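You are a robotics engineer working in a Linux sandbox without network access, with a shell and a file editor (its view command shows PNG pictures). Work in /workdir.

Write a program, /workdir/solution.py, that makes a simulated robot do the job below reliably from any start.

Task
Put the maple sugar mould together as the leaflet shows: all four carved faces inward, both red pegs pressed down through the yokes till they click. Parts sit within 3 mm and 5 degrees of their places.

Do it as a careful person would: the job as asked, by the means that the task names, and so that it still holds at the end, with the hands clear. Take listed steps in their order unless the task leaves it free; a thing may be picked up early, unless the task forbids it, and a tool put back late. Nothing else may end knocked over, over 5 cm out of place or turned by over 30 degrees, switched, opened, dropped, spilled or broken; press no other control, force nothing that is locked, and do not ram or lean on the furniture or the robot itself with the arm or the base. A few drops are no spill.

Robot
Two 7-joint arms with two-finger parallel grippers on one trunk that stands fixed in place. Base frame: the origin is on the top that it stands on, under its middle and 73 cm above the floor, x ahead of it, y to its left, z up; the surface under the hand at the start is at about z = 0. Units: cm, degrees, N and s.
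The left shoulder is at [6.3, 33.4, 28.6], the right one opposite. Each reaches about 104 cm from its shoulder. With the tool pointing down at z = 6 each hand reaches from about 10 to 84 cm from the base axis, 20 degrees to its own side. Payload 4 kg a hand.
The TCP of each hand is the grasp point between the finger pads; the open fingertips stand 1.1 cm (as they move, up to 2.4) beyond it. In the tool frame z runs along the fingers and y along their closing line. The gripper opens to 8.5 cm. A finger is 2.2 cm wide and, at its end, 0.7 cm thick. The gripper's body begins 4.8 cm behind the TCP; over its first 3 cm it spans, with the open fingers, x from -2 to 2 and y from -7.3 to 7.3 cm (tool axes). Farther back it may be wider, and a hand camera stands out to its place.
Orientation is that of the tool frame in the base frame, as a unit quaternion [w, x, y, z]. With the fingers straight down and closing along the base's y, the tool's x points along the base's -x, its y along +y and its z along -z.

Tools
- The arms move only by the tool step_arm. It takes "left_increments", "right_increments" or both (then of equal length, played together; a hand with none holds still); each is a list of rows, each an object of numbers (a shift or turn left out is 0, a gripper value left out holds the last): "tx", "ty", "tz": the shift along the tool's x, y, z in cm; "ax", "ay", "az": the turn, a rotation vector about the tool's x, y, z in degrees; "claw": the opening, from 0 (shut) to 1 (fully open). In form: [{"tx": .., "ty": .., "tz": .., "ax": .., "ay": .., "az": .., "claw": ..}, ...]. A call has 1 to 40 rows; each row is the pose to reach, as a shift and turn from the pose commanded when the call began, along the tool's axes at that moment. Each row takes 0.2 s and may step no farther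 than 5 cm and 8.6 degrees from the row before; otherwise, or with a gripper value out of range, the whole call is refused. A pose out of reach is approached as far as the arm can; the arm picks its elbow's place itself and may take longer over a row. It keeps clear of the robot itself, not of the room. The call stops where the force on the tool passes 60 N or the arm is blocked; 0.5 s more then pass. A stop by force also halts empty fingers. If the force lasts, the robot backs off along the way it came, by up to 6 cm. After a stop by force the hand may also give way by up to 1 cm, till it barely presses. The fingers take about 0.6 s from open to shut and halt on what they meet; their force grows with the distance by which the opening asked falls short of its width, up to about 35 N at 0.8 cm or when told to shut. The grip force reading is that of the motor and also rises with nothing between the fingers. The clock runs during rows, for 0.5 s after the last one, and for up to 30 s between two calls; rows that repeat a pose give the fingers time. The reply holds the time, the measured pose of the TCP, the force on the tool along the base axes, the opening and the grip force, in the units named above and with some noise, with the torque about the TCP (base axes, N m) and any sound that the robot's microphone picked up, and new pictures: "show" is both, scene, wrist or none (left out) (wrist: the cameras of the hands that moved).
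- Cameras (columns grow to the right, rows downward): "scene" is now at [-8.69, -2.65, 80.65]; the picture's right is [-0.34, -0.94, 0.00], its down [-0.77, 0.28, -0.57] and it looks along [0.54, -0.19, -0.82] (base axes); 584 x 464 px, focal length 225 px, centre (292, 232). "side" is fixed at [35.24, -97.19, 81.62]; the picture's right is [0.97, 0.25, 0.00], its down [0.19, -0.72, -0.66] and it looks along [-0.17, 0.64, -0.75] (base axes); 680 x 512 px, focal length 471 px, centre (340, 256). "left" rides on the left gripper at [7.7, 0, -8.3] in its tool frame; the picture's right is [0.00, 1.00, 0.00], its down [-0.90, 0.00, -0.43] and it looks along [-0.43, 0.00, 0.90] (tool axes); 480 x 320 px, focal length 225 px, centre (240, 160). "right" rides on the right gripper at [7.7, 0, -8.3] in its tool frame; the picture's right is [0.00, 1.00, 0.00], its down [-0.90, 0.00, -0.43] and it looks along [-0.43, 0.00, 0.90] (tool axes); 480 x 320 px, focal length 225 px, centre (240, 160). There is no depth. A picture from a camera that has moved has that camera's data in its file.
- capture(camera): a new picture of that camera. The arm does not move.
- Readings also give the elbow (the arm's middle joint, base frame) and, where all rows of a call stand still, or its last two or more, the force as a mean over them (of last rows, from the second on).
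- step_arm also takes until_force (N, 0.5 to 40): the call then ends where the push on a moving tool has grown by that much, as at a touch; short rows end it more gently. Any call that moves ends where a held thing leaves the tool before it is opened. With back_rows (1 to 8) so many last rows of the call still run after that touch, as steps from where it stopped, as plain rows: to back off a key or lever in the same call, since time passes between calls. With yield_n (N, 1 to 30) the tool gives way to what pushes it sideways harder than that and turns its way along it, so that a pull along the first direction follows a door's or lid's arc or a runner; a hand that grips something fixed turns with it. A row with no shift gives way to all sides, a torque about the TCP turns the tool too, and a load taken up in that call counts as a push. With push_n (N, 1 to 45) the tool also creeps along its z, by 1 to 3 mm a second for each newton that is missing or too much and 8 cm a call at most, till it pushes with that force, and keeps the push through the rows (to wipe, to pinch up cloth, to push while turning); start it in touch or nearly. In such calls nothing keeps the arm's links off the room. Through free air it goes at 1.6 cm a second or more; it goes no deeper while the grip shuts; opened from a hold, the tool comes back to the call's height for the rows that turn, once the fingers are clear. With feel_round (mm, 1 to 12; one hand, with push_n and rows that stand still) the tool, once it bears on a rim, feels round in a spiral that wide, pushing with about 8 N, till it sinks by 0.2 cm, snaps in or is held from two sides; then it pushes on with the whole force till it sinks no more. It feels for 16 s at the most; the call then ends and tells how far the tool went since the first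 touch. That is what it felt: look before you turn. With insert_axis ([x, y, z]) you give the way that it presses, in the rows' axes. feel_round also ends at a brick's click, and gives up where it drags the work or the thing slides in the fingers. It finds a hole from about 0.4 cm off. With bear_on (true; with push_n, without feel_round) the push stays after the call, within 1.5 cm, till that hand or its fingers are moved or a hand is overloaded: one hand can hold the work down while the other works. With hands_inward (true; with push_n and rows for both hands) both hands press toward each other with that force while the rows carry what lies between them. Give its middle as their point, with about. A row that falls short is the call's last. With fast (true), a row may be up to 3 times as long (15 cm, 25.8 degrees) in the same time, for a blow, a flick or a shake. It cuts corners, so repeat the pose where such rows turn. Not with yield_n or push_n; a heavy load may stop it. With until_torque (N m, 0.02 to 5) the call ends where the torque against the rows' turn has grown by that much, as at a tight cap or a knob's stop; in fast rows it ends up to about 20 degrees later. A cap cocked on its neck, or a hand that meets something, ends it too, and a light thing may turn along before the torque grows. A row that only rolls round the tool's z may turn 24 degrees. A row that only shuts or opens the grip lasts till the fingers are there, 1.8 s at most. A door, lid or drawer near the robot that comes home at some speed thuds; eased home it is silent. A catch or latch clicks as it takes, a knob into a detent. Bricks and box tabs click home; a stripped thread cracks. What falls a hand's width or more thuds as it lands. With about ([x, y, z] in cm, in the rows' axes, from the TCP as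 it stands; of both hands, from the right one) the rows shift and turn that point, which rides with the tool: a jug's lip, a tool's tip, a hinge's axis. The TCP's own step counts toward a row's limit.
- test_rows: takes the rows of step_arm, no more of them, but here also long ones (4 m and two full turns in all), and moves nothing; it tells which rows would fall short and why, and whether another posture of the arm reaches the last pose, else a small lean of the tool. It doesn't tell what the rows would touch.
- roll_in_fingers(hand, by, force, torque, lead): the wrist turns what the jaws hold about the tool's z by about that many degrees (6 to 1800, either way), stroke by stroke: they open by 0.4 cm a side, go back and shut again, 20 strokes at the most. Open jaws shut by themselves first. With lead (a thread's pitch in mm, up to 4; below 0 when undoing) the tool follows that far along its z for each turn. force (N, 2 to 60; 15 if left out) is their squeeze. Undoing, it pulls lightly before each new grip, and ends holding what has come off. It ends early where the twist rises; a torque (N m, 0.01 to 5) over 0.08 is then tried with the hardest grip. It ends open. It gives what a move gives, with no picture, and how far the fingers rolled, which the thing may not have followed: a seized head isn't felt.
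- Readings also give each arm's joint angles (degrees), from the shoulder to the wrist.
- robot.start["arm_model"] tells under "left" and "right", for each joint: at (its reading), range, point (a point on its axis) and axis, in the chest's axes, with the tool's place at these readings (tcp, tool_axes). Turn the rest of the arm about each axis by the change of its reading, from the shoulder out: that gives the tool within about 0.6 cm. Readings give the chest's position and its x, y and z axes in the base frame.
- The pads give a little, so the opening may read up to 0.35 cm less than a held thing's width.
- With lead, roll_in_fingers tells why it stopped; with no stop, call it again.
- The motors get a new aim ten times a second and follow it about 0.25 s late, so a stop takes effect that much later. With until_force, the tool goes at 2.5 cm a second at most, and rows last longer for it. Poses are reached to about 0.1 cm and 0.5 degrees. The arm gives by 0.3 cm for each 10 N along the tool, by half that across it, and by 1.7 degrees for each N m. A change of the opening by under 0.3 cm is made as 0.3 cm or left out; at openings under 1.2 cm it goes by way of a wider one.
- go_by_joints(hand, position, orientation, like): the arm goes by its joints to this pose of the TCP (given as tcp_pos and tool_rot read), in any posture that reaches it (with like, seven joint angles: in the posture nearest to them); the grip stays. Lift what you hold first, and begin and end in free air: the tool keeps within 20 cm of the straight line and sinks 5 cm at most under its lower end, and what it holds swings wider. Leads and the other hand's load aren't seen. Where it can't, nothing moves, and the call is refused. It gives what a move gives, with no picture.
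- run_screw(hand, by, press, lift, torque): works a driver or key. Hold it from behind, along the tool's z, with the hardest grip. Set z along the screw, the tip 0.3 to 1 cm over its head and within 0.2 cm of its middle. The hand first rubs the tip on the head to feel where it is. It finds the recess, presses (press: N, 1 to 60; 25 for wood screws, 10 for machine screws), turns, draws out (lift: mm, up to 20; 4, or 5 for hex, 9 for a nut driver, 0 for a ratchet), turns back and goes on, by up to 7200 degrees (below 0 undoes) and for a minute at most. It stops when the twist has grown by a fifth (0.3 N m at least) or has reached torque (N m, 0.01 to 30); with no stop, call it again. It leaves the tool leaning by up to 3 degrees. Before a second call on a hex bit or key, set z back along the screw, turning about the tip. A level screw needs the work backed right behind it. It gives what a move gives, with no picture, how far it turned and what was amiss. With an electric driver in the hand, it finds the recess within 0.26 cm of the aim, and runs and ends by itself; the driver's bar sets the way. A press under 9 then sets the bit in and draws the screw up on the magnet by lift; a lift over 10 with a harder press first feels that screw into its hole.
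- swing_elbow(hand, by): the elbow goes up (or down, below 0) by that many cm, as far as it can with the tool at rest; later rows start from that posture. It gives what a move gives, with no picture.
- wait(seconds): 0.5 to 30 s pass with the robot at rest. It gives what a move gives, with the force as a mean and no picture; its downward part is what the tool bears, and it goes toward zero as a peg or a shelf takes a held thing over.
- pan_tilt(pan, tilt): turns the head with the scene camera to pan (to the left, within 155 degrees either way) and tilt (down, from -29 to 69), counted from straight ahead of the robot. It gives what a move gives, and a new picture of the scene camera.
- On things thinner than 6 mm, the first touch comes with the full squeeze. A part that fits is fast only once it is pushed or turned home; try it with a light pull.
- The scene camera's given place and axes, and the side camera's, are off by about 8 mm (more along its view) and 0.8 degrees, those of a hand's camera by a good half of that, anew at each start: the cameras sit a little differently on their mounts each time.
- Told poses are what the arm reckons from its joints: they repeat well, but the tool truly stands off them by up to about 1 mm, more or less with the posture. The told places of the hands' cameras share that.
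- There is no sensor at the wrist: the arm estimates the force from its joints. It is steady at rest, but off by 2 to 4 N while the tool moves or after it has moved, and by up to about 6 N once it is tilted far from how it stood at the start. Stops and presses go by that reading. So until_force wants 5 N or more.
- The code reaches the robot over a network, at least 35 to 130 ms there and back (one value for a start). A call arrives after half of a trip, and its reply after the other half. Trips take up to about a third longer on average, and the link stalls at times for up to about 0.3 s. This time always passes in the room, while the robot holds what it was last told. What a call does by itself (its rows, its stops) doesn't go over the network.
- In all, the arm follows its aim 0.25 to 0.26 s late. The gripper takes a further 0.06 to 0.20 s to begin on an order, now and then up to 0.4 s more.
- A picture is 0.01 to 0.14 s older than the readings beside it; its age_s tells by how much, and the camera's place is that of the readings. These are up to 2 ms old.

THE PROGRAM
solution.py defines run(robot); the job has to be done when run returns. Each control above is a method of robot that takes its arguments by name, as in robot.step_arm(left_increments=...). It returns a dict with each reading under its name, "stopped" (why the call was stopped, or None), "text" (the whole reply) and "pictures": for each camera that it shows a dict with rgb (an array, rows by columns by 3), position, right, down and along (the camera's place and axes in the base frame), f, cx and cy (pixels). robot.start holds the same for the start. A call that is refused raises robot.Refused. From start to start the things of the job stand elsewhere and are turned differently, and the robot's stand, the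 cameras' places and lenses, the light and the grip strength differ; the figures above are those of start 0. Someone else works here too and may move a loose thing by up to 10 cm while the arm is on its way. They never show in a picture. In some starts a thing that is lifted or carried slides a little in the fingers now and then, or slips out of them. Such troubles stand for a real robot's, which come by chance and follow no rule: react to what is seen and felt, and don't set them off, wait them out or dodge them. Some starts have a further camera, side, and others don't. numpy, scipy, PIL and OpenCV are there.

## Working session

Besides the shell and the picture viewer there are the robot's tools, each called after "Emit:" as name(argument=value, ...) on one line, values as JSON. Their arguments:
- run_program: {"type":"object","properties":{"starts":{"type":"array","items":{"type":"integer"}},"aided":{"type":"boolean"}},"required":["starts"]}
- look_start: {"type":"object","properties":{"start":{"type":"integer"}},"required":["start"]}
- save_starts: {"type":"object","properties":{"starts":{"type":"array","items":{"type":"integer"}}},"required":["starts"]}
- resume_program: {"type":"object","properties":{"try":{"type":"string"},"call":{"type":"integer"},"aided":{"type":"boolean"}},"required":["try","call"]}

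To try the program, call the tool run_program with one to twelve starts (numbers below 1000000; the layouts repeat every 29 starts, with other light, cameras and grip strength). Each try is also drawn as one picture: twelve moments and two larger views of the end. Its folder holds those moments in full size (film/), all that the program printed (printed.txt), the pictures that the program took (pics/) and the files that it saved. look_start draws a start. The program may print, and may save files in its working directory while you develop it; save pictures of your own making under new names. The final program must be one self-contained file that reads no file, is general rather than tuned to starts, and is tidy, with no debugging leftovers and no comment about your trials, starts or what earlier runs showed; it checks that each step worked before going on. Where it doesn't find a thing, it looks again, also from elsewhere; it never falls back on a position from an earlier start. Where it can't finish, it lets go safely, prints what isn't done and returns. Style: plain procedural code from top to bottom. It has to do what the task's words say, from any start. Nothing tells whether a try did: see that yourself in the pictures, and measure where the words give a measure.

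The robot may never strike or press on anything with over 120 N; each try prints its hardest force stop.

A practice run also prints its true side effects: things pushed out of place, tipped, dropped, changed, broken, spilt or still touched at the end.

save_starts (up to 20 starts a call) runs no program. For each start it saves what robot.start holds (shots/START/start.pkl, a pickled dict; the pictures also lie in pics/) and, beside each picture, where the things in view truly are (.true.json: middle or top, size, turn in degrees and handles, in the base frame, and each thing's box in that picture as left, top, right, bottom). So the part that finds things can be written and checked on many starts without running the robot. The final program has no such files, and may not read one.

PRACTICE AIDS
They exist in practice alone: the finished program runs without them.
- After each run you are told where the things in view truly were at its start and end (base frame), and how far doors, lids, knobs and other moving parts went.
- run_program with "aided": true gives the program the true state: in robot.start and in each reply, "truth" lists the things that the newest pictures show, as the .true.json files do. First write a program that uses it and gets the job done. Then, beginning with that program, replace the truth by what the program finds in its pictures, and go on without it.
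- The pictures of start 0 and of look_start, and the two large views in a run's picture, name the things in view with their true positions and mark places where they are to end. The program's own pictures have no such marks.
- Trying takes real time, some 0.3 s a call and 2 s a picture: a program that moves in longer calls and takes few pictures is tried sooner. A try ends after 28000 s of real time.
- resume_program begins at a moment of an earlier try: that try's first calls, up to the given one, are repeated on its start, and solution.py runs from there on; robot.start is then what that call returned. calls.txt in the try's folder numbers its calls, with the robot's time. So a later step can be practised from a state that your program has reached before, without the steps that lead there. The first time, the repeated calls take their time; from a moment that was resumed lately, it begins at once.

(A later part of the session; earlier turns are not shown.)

```bash
cd /workdir; cat src/6_plan.py
```

```text
# ---------------------------------------------------------------- planning a move

# Where the pads may take each part: a point, the part's axis along which the fingers close, and a cost.
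HOLDS = {"side": [((0, 0, 4.6), 1, 0), ((0, 0, 2), 1, 30)]
         + [((s * x, 0, 4.6), 1, cost) for s in (1, -1) for x, cost in ((2.6, 25), (8.2, 80))]
         + [((x, s * y, 3.3), 2, cost + 10 * abs(x)) for s in (1, -1) for x in (0, 2.8, -2.8)
            for y, cost in ((0.3, 0), (0.7, 10))],
         "end": [((0, 0, 5.7), 1, 0), ((0, 0, 4), 1, 20), ((0, 0, 1.5), 1, 40), ((2, 0, 4), 1, 40), ((-2, 0, 4), 1, 40)]
         + [((0, s * y, z), 0, cost + more) for s in (1, -1) for z, more in ((3.6, 0), (1.2, 40))
            for y, cost in ((0.35, 0), (0.75, 10))],
         "yoke": [((s * x, 0, z), 1, cost) for s in (1, -1) for x, z, cost in ((5.45, 1.5, 0), (4.3, 2.8, 20))]
         + [((0, 0, 1.5), 1, 0), ((0, 0, 1.5), 2, 0), ((0, 0.45, 1.5), 2, 10), ((0, -0.45, 1.5), 2, 10)]
         + [((s * 5.8, 0, 1.5), axis, 60) for s in (1, -1) for axis in (1, 2)],
         "peg": [((0, 0, HEAD), 1, 0), ((0.45, 0, HEAD), 1, 10), ((-0.45, 0, HEAD), 1, 10)]
         + [((s * 0.35, 0, z), 1, 60) for s in (1, -1) for z in (5, 2)]}
# The turns from upright in which a part may be set down to be taken anew, the most useful first.
STAGED = {"side": [(0, 0, 0), (0, 90, 0), (0, -90, 0), (90, 0, 0), (-90, 0, 0)],
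          "end": [(0, 0, 0), (0, 90, 0), (0, -90, 0), (90, 0, 0), (-90, 0, 0)],
          "yoke": [(0, 0, 0), (0, 90, 0), (0, -90, 0), (90, 0, 0), (-90, 0, 0)], "peg": [(0, 85.5, 0)]}
CARRY = 12.5
# How much wider than a part the fingers open, and how far the hand keeps from other things; below 0 it may brush them.
ROOMY, SNUG, BRUSHING = (1.6, 0.3), (0.7, 0.03), (0.8, -0.6)


@functools.cache
def all_grips(kind):
    """Ways to hold a part: a hand, the tool's pose in the part's frame, the part's width there, and a cost."""
    found = []
    for (point, axis, cost), angle, flip in itertools.product(HOLDS[kind], range(-180, 180, 15), (0, 180)):
        thickness = SHAFT if kind == "peg" and point[2] < HEAD else SHAPES[kind]["size"][axis]
        across = pose(turn=((0, 0, 90), (0, 0, 0), (90, 0, 0))[axis])
        tool = pose(point) @ across @ pose(turn=(0, angle, 0)) @ pointing_down((0, 0, fingertip(thickness) - 0.7), flip)
        if tool_clearance(tool, hand_balls(thickness + 1), SHAPES[kind]["bulk"])[0] > 0.3:
            found += [{"hand": hand, "tool": tool, "width": thickness, "cost": cost, "stops": []} for hand in HANDS]
    return found


def present_grip(part):
    return {"hand": part["hand"], "tool": inverse(part["held"]), "width": part["width"], "cost": 0, "stops": []}


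def twins(kind, frame):
    """The poses in which a part looks the same."""
    count = {"yoke": 2, "peg": 12}.get(kind, 1)
    return [frame @ pose(turn=(0, 0, 360 * k / count)) for k in range(count)]


def lean_cost(tool):
    """A hand should point down, with its fingers closing about level."""
    lean = np.degrees(np.arccos(np.clip(-tool[2, 2], -1, 1)))
    return 0.7 * lean + 8 * (lean > 5) + 100 * abs(tool[2, 1]) if lean < 66 and abs(tool[2, 1]) < 0.76 else np.inf


def lowest(kind, frame):
    return apply(frame, SHAPES[kind]["skin"])[:, 2].min()


def backed(tool, height):
    """A tool pose drawn back upward; at first it keeps to the plane between the fingers."""
    aside = -tool[2, 1] * tool[:2, 1] / (1 - tool[2, 1] ** 2)
    return pose((*min(height, 4) * aside, height)) @ tool


def access(hand, tool, balls, near, rise, margin):
    """What it costs to come down to a tool pose, and the posture to come down from."""
    far = STATE["bounds"][hand]
    line = [backed(tool, rise * share) for share in np.linspace(0, 1, 9) ** 2]
    room = tool_clearance(line, balls, near).min()
    if room < margin or tool_clearance(line, balls, far).min() < 0.5:
        return np.inf, None
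    postures, costs = postures_for(hand, tool), 0
    for stop in (line[0], line[5], line[7], line[8]):
        if not len(postures):
            return np.inf, None
        postures, fine = follow(hand, postures, stop, 5)
        fine &= within_range(hand, postures) & (arm_clearance(hand, postures, balls, near + far) > 1)
        postures, costs = postures[fine], np.maximum(costs, strain(hand, postures))[fine]
    if not len(postures):
        return np.inf, None
    gaps = np.reshape([gap(tool, failed) for other, failed in STATE["shunned"] if other == hand], (-1, 2))
    if (gaps < (1, 5)).all(axis=1).sum() > 1:
        return np.inf, None
    failures = 25 * (gaps < (1, 5)).all(axis=1).sum() + 15 * (gaps[:, 0] < 5).sum()
    return costs.min() + 40 * max(0, margin + 0.7 - room) + failures, postures[costs.argmin()]


def reachable(thing, grips, frames, leeway=ROOMY, most=999):
    """The grips that can hold a thing at one of these poses, the cheapest first.

    Each gets one more stop: the thing's pose there, the posture above it, how far above that is, and the opening.
    """
    near, table = thing_obstacles([thing]), surroundings()[:1]
    rise = max(6.5, CARRY - lowest(thing["kind"], frames[0]))
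    play, margin = leeway
    leans = [[lean_cost(frame @ grip["tool"]) for frame in frames] for grip in grips]
    found = []
    for grip, costs in sorted(zip(grips, leans), key=lambda pair: pair[0]["cost"] + min(pair[1])):
        best = np.inf, None
        for frame, lean in zip(frames, costs):
            tool = frame @ grip["tool"]
            if lean + 10 < best[0] and tool_clearance(tool, hand_balls(grip["width"]), table)[0] > 0.1:
                cost, posture = access(grip["hand"], tool, hand_balls(grip["width"] + play), near, rise, margin)
                if lean + cost < best[0]:
                    best = lean + cost, (frame, posture, rise, grip["width"] + play)
        if best[1]:
            found.append(dict(grip, cost=grip["cost"] + best[0], stops=grip["stops"] + [best[1]]))
        if len(found) >= most:
            break
    return sorted(found, key=lambda grip: grip["cost"])


def takes_at(part, frame, leeway=ROOMY, most=999):
    return reachable(part, all_grips(part["kind"]), twins(part["kind"], frame), leeway, most)


def goals(kind, place):
    """The poses at which a part is let go in a place of the mould."""
    return twins(kind, raised(base_pose() @ place, PROUD * (kind == "peg")))


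def resting(kind, turn):
    """A shape turned over and set on the table, its middle above the origin."""
    frame = pose(turn=turn) @ pose((0, 0, -SHAPES[kind]["size"][2] / 2))
    return raised(frame, -lowest(kind, frame))


def overhang(points):
    """How far points reach beyond the known breadth of the table."""
    low, high = STATE["breadth"]
    return max(low - points[:, 1].min(), points[:, 1].max() - high, 0)


def free_poses(thing, rest):
    """Poses of a resting part on bare spots of the table, the roomiest and most central first."""
    spots = grid((20, 26, 32, 38), [y for y in range(-48, 49, 6) if not overhang(grid([0], (y - 4, y + 4)))], [0])
    obstacles = thing_obstacles([thing]) + fixed_robot()
    room = distance_to(obstacles, spots + [0, 0, 1])
    chosen = []
    for spot in spots[np.argsort(0.1 * np.linalg.norm(spots - [30, 0, 0], axis=1) - np.minimum(room, 13))]:
        if len(chosen) < 10 and all(np.linalg.norm(spot - other) > 9 for other in chosen):
            chosen.append(spot)
    frames = [pose(spot, (0, 0, yaw)) @ rest for spot in chosen for yaw in range(0, 360, 30)]
    skins = [apply(frame, SHAPES[thing["kind"]]["skin"]) for frame in frames]
    return [frame for frame, skin in zip(frames, skins) if distance_to(obstacles, skin).min() > 2.5 and not overhang(skin)]


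def move_by_stage(thing, takes, places):
    """A move to a free spot from which the part can be taken to the mould, at once or by way of one more spot."""
    kind = thing["kind"]
    gives = [grip for place in places for grip in reachable(thing, all_grips(kind), goals(kind, place), SNUG)]
    for is_last in (False, True):
        useful = []
        for turn in STAGED[kind]:
            options = []
            for frame in free_poses(thing, resting(kind, turn)):
                for second in reachable(thing, gives, twins(kind, frame), most=2)[:1]:
                    useful.append(frame)
                    options += [(first["cost"] + second["cost"], first)
                                for first in reachable(thing, takes, twins(kind, frame), most=2)[:1]]
                if len(options) >= 12:
                    break
            if options:
                return min(options, key=lambda option: option[0])[1]
        if is_last or not useful:
            return None
        gives = reachable(thing, all_grips(kind), useful[::len(useful) // 40 + 1])


def move_anywhere(thing):
    """A move that sets a held part down on any free spot."""
    for turn in STAGED[thing["kind"]]:
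        for frame in free_poses(thing, resting(thing["kind"], turn)):
            for grip in reachable(thing, [present_grip(thing)], twins(thing["kind"], frame)):
                return grip
    return None


def plan_move(kind, parts, leeway):
    """The next move for one of these parts: the part, the grip with its stops, and the place or None for a free spot.

    A part that has twice failed to go in is set down, to be taken anew.
    """
    places = free_places(kind)
    takes = [[present_grip(part)] if part["hand"] else takes_at(part, part["pose"], leeway) for part in parts]
    direct = {(i, j): grip for i, j in itertools.product(range(len(parts)), range(len(places)))
              if parts[i]["kind"] == kind and parts[i]["misses"] < 2
              for grip in reachable(parts[i], takes[i], goals(kind, places[j]), SNUG, 8)[:1]}
    if direct:
        i, j = min(direct, key=lambda pair: 1.1 * direct[pair]["cost"]
                   + direct.get((1 - pair[0], 1 - pair[1]), {"cost": 400})["cost"])
        return parts[i], direct[i, j], places[j]
    for part, grips in zip(parts, takes):
        grip = grips and move_by_stage(part, grips, free_places(part["kind"])) or part["hand"] and move_anywhere(part)
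        if grip:
            return part, grip, None
    return None


def touches(point, near, rise, yaws=range(0, 360, 30)):
    """Ways to set the lowest edge of the shut fingertips on a point, the cheapest first: cost, hand, tool, posture."""
    options = []
    for tilt, yaw, hand in itertools.product((0, 15, -15, 30, -30, 45, -45), yaws, HANDS):
        tool = pointing_down(point, yaw, tilt) @ pose((-1.0 * np.sign(tilt), 0, -fingertip(0)))
        cost, posture = access(hand, tool, hand_balls(0), near, rise, 0.2)
        if posture is not None:
            options.append((cost + lean_cost(tool) + 0.05 * np.abs(posture - joints(hand)).sum(), hand, tool, posture))
    return sorted(options, key=lambda option: option[0])


def is_in_mould(points):
    """Tells whether any of these points lies well inside the wood of the mould."""
    return any(is_inside(apply(inverse(part["pose"]), points), SHAPES[part["kind"]]["solids"], 0.25).any()
               for part in of_kind("base") + placed_parts())


def plan_push(part):
    """A straight push that takes a part away from what hems it in, from behind it or else bearing on its top.

    Gives the hand, its first pose, the posture above that, the shift, and whether it bears on the top.
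    """
    form, centre = SHAPES[part["kind"]], middle_of(part)
    skin, near = apply(part["pose"], form["skin"]), thing_obstacles([part]) + fixed_robot()
    room, shifts = distance_to(near, skin).min(), []
    for way, length in itertools.product(around(24), (5, 9, 13)):
        swept = skin + np.linspace(0, length, 20)[:, None, None] * way
        rooms = distance_to(near, swept).min(axis=1)
        x, y, _ = centre + length * way
        is_on_table = 4 < x < 44 and overhang(swept[-1]) <= overhang(skin)
        is_new = all(np.hypot(x - old[0], y - old[1]) > 3 for old in STATE["cramped"])
        if is_on_table and is_new and rooms.min() > min(room, 0.3) - 0.3 and not is_in_mould(swept.reshape(-1, 3)):
            skew = np.abs(way @ part["pose"][:3, :3]).max()
            shifts.append((min(rooms[-1], 7) - 0.15 * length + 4 * skew - 0.05 * np.hypot(x - 28, y / 2), way, length))
    tops = []
    for share in (0, 0.2, -0.2, 0.4, -0.4):
        column = centre + share * form["size"].max() * part["pose"][:3, form["size"].argmax()] \
            + grid([0], [0], np.arange(10, -1, -0.1))
        tops += list(column[is_inside(apply(inverse(part["pose"]), column), form["solids"])][:1])
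    shifts = [(not takes_at(part, pose(length * way) @ part["pose"], most=1), way, length)
              for _, way, length in sorted(shifts, key=lambda each: -each[0])[:25]]
    for on_top, (_, way, length) in sorted(itertools.product((False, True), shifts), key=lambda each: each[1][0]):
        lane = skin[np.abs(np.cross(way, skin - centre)[:, 2]) < 1.3]
        behind = centre + (((lane - centre) @ way).min() - 1.9) * way
        behind[2] = max(lane[:, 2].min(), 0) + 0.4
        yaws, shift = heading(way) + np.arange(0, 360, 90), (length + 0.9) * way
        for start in tops if on_top else [behind]:
            for _, hand, tool, posture in touches(start, near if on_top else thing_obstacles(), CARRY, yaws):
                line = [pose(share * shift) @ tool for share in np.linspace(0, 1, 8)]
                if all(access(hand, stop, hand_balls(0), near, CARRY, 0.2)[0] < np.inf for stop in line[1:]):
                    return hand, tool, posture, shift, on_top
    return None
```

```bash
cd /workdir; cat src/7_work.py | head -420
```

```text
# ---------------------------------------------------------------- taking a part


def true_tool(view, wanted):
    """The pose to ask for so that the tool comes to the wanted one, going by what a fit made of this view."""
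    return tool_pose(view["hand"]) @ inverse(view_tool(view)) @ wanted


def step_down_to(hand, target):
    """The arm ignores very small changes of its aim, so each aim is reached from a little above."""
    return move(hand, raised(target, 0.4), target, stride=0.6, until_force=14)


def come_above(hand, posture):
    """Takes a hand to where its work begins, by way of its parking place if need be."""
    arrived = make_room(hand) and travel(hand, posture)
    if arrived is None:
        arrived = park(hand) and travel(hand, posture)
    STATE["no way"] = arrived is None
    return arrived


def check_around(view):
    """Tells whether the loose things in a picture still stand where they did."""
    things = [thing for thing in loose_ones(*LOOSE, "tumbler") if np.linalg.norm(thing["pose"][:3, 3] - eye(view)[:3, 3]) < 42]
    before = [thing["pose"] for thing in things]
    fit([dict(view)], [(thing, NUDGED) for thing in things], (4, 3, 2))
    for thing, frame in zip(things, before):
        thing["pose"] = frame
    note("around", [(t["kind"], round(t["match"], 2), int(t["count"])) for t in things if t["count"] > 60])
    return is_as_known(things, 0.25)


def refit(view, thing, spread=NUDGED):
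    """Brings a loose part's pose up to date; tells whether it is still about where it was, unless it is hidden."""
    before = thing["pose"]
    fit([view], [(thing, spread)], (6, 4, 3, 2, 1.5))
    note("refit", thing["kind"], twist(inverse(before) @ thing["pose"]), thing["match"], thing["count"])
    return thing["count"] < 20 or thing["match"] > 0.28 and is_as_known([thing], 0.45 if thing["kind"] == "peg" else 0.6)


def is_held(thing):
    return width(thing["hand"]) > thing["width"] - 0.6


def pick(thing, grip):
    """Takes a part and lifts it clear of everything; tells whether it is in the hand."""
    hand, (thing["pose"], posture, rise, opening) = grip["hand"], grip["stops"][0]
    set_opening(hand, opening)
    if not come_above(hand, posture):
        return False
    view = look(hand)
    if not (refit(view, thing) and check_around(view)):
        return False
    for height in (4, 0):
        stops = [true_tool(view, backed(thing["pose"] @ grip["tool"], height + more)) for more in (1.5, 0)]
        if not move(hand, *stops, stride=0.6, until_force=10):
            return False
        view = look(hand)
        if not refit(view, thing, SETTLED) and (height or thing["match"] < 0.2):
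            return False
    set_opening(hand, 0)
    off = twist(inverse(view_tool(view)) @ thing["pose"] @ grip["tool"])
    note("picked", off, width(hand))
    if abs(width(hand) - grip["width"]) > 0.45:
        set_opening(hand, opening)
        return False
    held = pose(off[:3] * [1, 0, 1], off[3:] * [0, 1, 0]) @ inverse(grip["tool"])
    thing.update(hand=hand, gripped=held, held=held, width=grip["width"])
    start = tool_pose(hand)
    if move(hand, backed(start, 4), stride=0.6):
        move(hand, backed(start, rise), stride=1.5)
    return is_held(thing)


def find_slide(views, thing):
    """Finds whether a part has slid or turned between the pads."""
    pads = pose((0, 0, fingertip(thing["width"]) - 0.7))

    def fit_from(x, z, angle):
        thing["held"] = pads @ pose((x, 0, z), (0, angle, 0)) @ inverse(pads) @ thing["gripped"]
        fit([dict(view, told=view["told"] @ view["jitter"], jitter=np.eye(4)) for view in views], [(thing, SLID)])
        is_free = not is_in_mould(apply(pose_in(views[0], thing), SHAPES[thing["kind"]]["skin"]))
        return is_free * thing["match"] * thing["count"] / (thing["count"] + 30), thing["count"], thing["held"]

    fits = [fit_from(0, 0, 0)]
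    if thing["match"] < 0.72:
        fits += [fit_from(*start) for start in grid((-0.6, 0, 0.6), (-0.6, 0, 0.6, 1.2), range(-18, 19, 6))]
    if max(entry[0] for entry in fits) < 0.5:
        fits += [fit_from(*start) for start in grid((-1.2, -0.4, 0.4, 1.2), (0, 0.8, 1.6, 2.4), range(-32, 33, 8))]
    merit, count, held = max(fits, key=lambda entry: entry[0] + 0.06 * (entry is fits[0]))
    slide = twist(held @ inverse(thing["gripped"]))
    slid = merit > 0.45 and farthest(thing["kind"], held, thing["gripped"]) > 0.2
    note("SLID" if slid else "held", slide, merit, fits[0][0], count, len(fits))
    if slid:
        thing["gripped"] = pose(slide[:3] * [1, 0, 1], slide[3:] * [0, 1, 0]) @ thing["gripped"]
    thing["held"] = thing["gripped"]


def look_at_held(thing):
    """Pictures of a held part by the working hand and, if there is one, by the watching hand."""
    views = [look(thing["hand"])]
    if thing["watched"]:
        views.append(dict(look(other_hand(thing["hand"])), partner=views[0]))
    return views


def let_go(thing, opening, rise):
    """Opens the fingers a little and takes the hand straight up."""
    hand = thing["hand"]
    thing.update(pose=tool_pose(hand) @ thing["held"], hand=None, misses=0)
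    set_opening(hand, opening)
    start = tool_pose(hand)
    return move(hand, raised(start, 2.5), stride=0.6) and move(hand, raised(start, rise), stride=1.5)


def put_down(thing, grip):
    """Sets a held part on the table; tells whether it stands there as meant."""
    hand, (frame, posture, rise, opening) = thing["hand"], grip["stops"][-1]
    if not (come_above(hand, posture) and is_held(thing)):
        return False
    thing["watched"] = watch(thing, rise)
    views = look_at_held(thing)
    if not (is_held(thing) and check_around(views[0])):
        return False
    find_slide(views, thing)
    target = frame @ inverse(thing["held"])
    for _ in range(2):
        if is_held(thing) and tool_pose(hand)[2, 3] > target[2, 3] + 0.6 \
                and move(hand, raised(target, 1), stride=0.6, until_force=8):
            move(hand, raised(target, -0.2), stride=0.1, until_force=6)
    note("put down", tool_pose(hand)[2, 3] - target[2, 3])
    if not is_held(thing) or tool_pose(hand)[2, 3] > target[2, 3] + 4:
        return False
    let_go(thing, opening, rise)
    thing["pose"] = frame
    return refit(look(hand), thing)


def push_clear(part):
    """Pushes a part that can't be taken where it lies to where there is more room; tells whether there was a way."""
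    plan = plan_push(part)
    if not plan:
        return False
    hand, tool, posture, shift, on_top = plan
    note("PUSH", hand, twist(tool), shift, on_top)
    STATE["trying"] = [(hand, tool)]
    STATE["cramped"].append(middle_of(part))
    set_opening(hand, 0)
    if come_above(hand, posture) and refit(look(hand), part) and move(hand, raised(tool, 1), stride=0.6, until_force=8):
        touched = not move(hand, raised(tool, -0.6 * on_top), stride=0.15, until_force=6)
        if touched == on_top:
            start = raised(tool_pose(hand), -0.3 * on_top)
            move(hand, start, pose(shift) @ start, stride=0.4, until_force=15 + 10 * on_top)
            note("pushed", tool_pose(hand)[:3, 3] - tool[:3, 3], force(hand))
            move(hand, pose(-0.5 * unit(shift) + [0, 0, on_top]) @ tool_pose(hand))
    return True


# ---------------------------------------------------------------- putting a part in its place

# How high above its place a part first has to fit between the others.
ENTRY = {"side": 0.8, "end": 5.8, "yoke": 1.0, "peg": 7.7}
# A part that stands no higher than this above its place is caught by it, and settles when it is let go.
ENGAGED = {"side": 0.4, "end": 0.7, "yoke": 0.68, "peg": 0.5}
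# Changes of the aim for one try after another: along the part's x and y, and about its z.
TRIES = [(0, 0, 0), (0.08, 0, 0), (-0.08, 0, 0), (0, 0.07, 0), (0, -0.07, 0), (0.04, 0, 0.6), (-0.04, 0, -0.6),
         (0.1, 0.08, 0), (-0.1, -0.08, 0), (0.1, -0.08, 0), (-0.1, 0.08, 0), (0.18, 0, 0), (-0.18, 0, 0)]


def seat_for(kind, goal):
    """Where a part has to enter, going by how the parts that take it stand."""
    if kind == "side":
        return goal
    if kind == "peg":
        holes = [apply(yoke["pose"], (0, 0, 3)) for yoke in of_kind("yoke")]
        hole = min(holes, key=lambda hole: np.linalg.norm(hole - goal[:3, 3]))
        return pose((*(hole - goal[:3, 3])[:2], 0)) @ goal
    slots = []
    for side in of_kind("side"):
        along = apply(inverse(base_pose() @ side["place"]), goal[:3, 3])[0]
        slots.append(apply(inverse(goal) @ side["pose"], (along, 0, 6.6)))
    (x, y, _), (length, skew, _) = (slots[0] + slots[1]) / 2, slots[0] - slots[1]
    return goal @ pose((x, y, 0), (0, 0, np.degrees(np.arctan(skew / length))))


def look_at_work(thing, may_slide=True):
    """The working hand's picture after a fit; None if the part or the mould is no longer there."""
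    if not is_held(thing):
        return None
    views = look_at_held(thing)
    if may_slide:
        follow_base(views)
        find_slide(views, thing)
    thing["held"] = thing["gripped"]
    fit_mould(views, [(thing, WATCHED if thing["watched"] else FIRM)])
    note("mould", [(round(t["match"], 2), int(t["count"])) for t in of_kind("base") + placed_parts() + [thing]], twist(thing["held"] @ inverse(thing["gripped"])))
    others = [part for part in placed_parts() if part["kind"] != "peg"]
    is_met = thing["count"] < SEEN or thing["match"] > 0.35
    return views[0] if is_met and is_as_known(of_kind("base"), 0.4) and is_as_known(others, 0.25) else None


def feel_in(thing, height):
    """Slides a part to and fro on the rim that it has met, with the tool at this height, so that it can sink in.

    All but a peg go only along their y and about their z, which doesn't rock the sides in their grooves.
    """
    hand, phases = thing["hand"], np.radians(np.arange(0, 361, 10))
    frame = raised(tool_pose(hand), height - tool_pose(hand)[2, 3]) @ thing["held"]
    along, across, turn = (0.2, 0.2, 0) if thing["kind"] == "peg" else (0, 0.2, 1.2)
    stops = [frame @ pose((x, y, 0), (0, 0, yaw)) @ inverse(thing["held"])
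             for x, y, yaw in np.sin(phases[:, None] * [4, 3, 1]) * [along, across, turn]]
    return move(hand, *stops, until_force=20)


def put_in(thing, grip, place):
    """Lowers a held part into its place and lets go; tells whether it sits there."""
    hand, kind, (goal, posture, rise, opening) = thing["hand"], thing["kind"], grip["stops"][-1]
    goal = inverse(base_pose()) @ goal
    entry = ENTRY[kind] - PROUD * (kind == "peg")
    if not (come_above(hand, posture) and is_held(thing)):
        return False
    thing["watched"] = watch(thing, rise)
    thing["misses"] += 1
    view = look_at_work(thing)
    for number, (x, y, yaw) in enumerate(TRIES):
        for height in (1.6, 0.9)[number > 0:] + (0.5,):
            if not view:
                return False
            wanted = seat_for(kind, base_pose() @ goal) @ pose((x, y, entry + height), (0, 0, yaw))
            note("miss", twist(inverse(view_tool(view) @ thing["held"]) @ wanted))
            target = true_tool(view, wanted @ inverse(thing["held"]))
            view = step_down_to(hand, target) and (look_at_work(thing) if height > 0.5 else view)
        start = tool_pose(hand)
        note("last", twist(inverse(start @ thing["held"]) @ target @ thing["held"]))
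        if not view:
            return False
        entered = move(hand, raised(start, -1.0), stride=0.1, until_force=7)
        if not entered and is_held(thing) and feel_in(thing, min(tool_pose(hand)[2, 3] - 0.1, start[2, 3] - 0.65)):
            note("felt", tool_pose(hand)[2, 3] - start[2, 3], force(hand))
            entered = move(hand, raised(start, -1.1), stride=0.1, until_force=6)
        if entered:
            move(hand, raised(start, -0.6 - entry), stride=0.25, until_force=8)
        view = look_at_work(thing, may_slide=start[2, 3] - tool_pose(hand)[2, 3] < 2)
        if not view:
            return False
        off = inverse(base_pose() @ goal) @ view_tool(view) @ thing["held"]
        lift = (apply(off, SHAPES[kind]["skin"]) - SHAPES[kind]["skin"])[:, 2]
        note("down", number, twist(off), lift.max(), force(hand))
        if np.abs(lift).max() < ENGAGED[kind]:
            break
        view = move(hand, raised(start, 1.2), stride=0.5) and look_at_work(thing)
    else:
        return False
    let_go(thing, opening, rise)
    thing["place"] = place
    refind_mould([look(each) for each in HANDS if each == hand or thing["watched"]])
    return thing["place"] is place


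def press(peg):
    """Presses a peg down with the shut fingertips. One that won't click has missed its hole, and loses its place."""
    options = touches(apply(base_pose() @ peg["place"], (0, 0, 9.5)), thing_obstacles([peg]), 7)
    if not options:
        return
    _, hand, tool, posture = options[0]
    STATE["trying"] = [(hand, tool)]
    tool = inverse(base_pose()) @ tool
    set_opening(hand, 0)
    if not come_above(hand, posture):
        return
    view = look(hand)
    follow_base([view])
    if not is_as_known(of_kind("base"), 0.5):
        return
    home = true_tool(view, base_pose() @ tool)
    step_down_to(hand, raised(home, 1.6))
    for preload, stir in ((0, 0), (0, 0.15), (0.4, 0.3)):
        move(hand, raised(home, -0.3), stride=0.1, until_force=6)
        note("touch", tool_pose(hand)[2, 3] - home[2, 3], force(hand))
        if stir:
            touch = raised(tool_pose(hand), -0.1)
            move(hand, *(pose(stir * way) @ touch for way in np.tile(around(8), (2, 1))), raised(touch, -preload))
        move(hand, raised(tool_pose(hand), -2.4), stride=0.1, until_force=38)
        height = tool_pose(hand)[2, 3] - home[2, 3]
        peg["clicked"] = any(sound in STATE["reading"]["text"] for sound in ("snap", "click")) or stir > 0 and abs(height) < 0.2
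        note("pressed", height, force(hand), peg["clicked"])
        move(hand, raised(home, 1.2), stride=0.5)
        if peg["clicked"]:
            break
    move(hand, raised(home, 7))
    if not peg["clicked"] and 0.4 < height < 1.4:
        peg.update(pose=raised(base_pose() @ peg["place"], height), place=None)


# ---------------------------------------------------------------- the job

MOST_STEPS, MOST_FAILURES = 120, 20


def next_step():
    """Does the next thing that the mould needs; tells whether that went as meant."""
    for peg in placed_parts():
        if peg["kind"] == "peg" and not peg["clicked"] and not held_parts():
            press(peg)
            if peg["place"] is not None:
                return peg["clicked"]
    kind = next(kind for kind in PLACES if free_places(kind))
    for part in loose_ones(kind):
        if not part["faced"]:
            find_carving(part)
    fallen = [part for part in loose_ones(*PLACES) if is_fallen(part) and (part["kind"] == kind or is_on_mould(part))]
    fallen.sort(key=lambda part: -middle_of(part)[2])
    for parts in [held_parts()] if held_parts() else [[part] for part in fallen] + [loose_ones(kind)]:
        plan = plan_move(kind, parts, ROOMY)
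        if not plan and any(push_clear(part) for part in parts if not part["hand"]):
            return False
        if not plan: note("NO PLAN", kind)
        plan = plan or plan_move(kind, parts, BRUSHING)
        if plan:
            break
    else:
        return False
    part, grip, place = plan
    note("plan", kind, grip["hand"], grip["cost"], twist(grip["tool"]), "stage" if place is None else "mould", twist(grip["stops"][-1][0]))
    STATE["trying"] = [(grip["hand"], stop[0] @ grip["tool"]) for stop in grip["stops"]]
    if not (part["hand"] or pick(part, grip)):
        return False
    if place is not None:
        return put_in(part, grip, place)
    is_suspect = part["misses"] >= 2 or part["kind"] != kind
    return put_down(part, grip) and not is_suspect


def back_off():
    """After a failure: notes where it was and what fell, and takes the hands up from among the things."""
    STATE["shunned"] += STATE["trying"]
    hands = [hand for hand, _ in STATE["trying"][:1]]
    last = STATE["spots"][-1] if STATE["spots"] else base_pose()[:3, 3]
    STATE["spots"].append(np.r_[tool_pose(hands[0])[:2, 3], 0] if hands else last + 8 * around(5)[2 * len(STATE["spots"]) % 5])
    forget([part for part in held_parts() if not is_held(part)])
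    for hand in hands:
        move(hand, raised(tool_pose(hand), max(0, 21 - tool_pose(hand)[2, 3])), stride=1.5)


def is_done():
    return not any(map(free_places, PLACES)) and all(peg["clicked"] for peg in of_kind("peg"))


def work():
    """Goes step by step, and looks at everything anew after each failure."""
    sure, failures = False, 0
    for _ in range(MOST_STEPS):
        STATE.update({"trying": [], "no way": False})
        if not sure:
            sure = find_everything()
            failures += not sure
        elif is_done():
            refind_mould(look_round(base_pose()[:3, 3], 34))
            if is_done():
                return
            back_off()
            sure = False
        elif not next_step():
            note("FAILED")
            back_off()
            failures += 0.25 if STATE["no way"] else 1
            is_over_mould = held_parts() and np.linalg.norm(STATE["spots"][-1] - base_pose()[:3, 3]) < 14
            sure = STATE["no way"] or is_over_mould and refind_mould([look(hand) for hand in HANDS])
        if failures > STOP_AFTER:
            return


def clear_hands():
    """Sets down what is still held, on a free spot or else right below, and parks both hands."""
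    for part in held_parts():
        hand, grip = part["hand"], move_anywhere(part)
        if grip:
            put_down(part, grip)
        if part["hand"]:
            drop = lowest(part["kind"], tool_pose(hand) @ part["held"])
            move(hand, raised(tool_pose(hand), -drop), stride=0.5, until_force=6)
            let_go(part, part["width"] + ROOMY[0], CARRY)
    for hand in HANDS:
        make_room(hand)


def run(robot):
    get_ready(robot)
    for stage in (work, clear_hands):
        try:
            stage()
        except robot.Refused as refusal:
            print("The robot refused a move:", refusal)
    for kind in PLACES:
        if free_places(kind):
            print(f"Not done: {len(free_places(kind))} of the 2 {kind}s not in place.")
    if not all(peg["clicked"] for peg in placed_parts() if peg["kind"] == "peg"):
        print("Not done: a peg has not clicked.")
    if is_done():
        print("The mould is together.")
```

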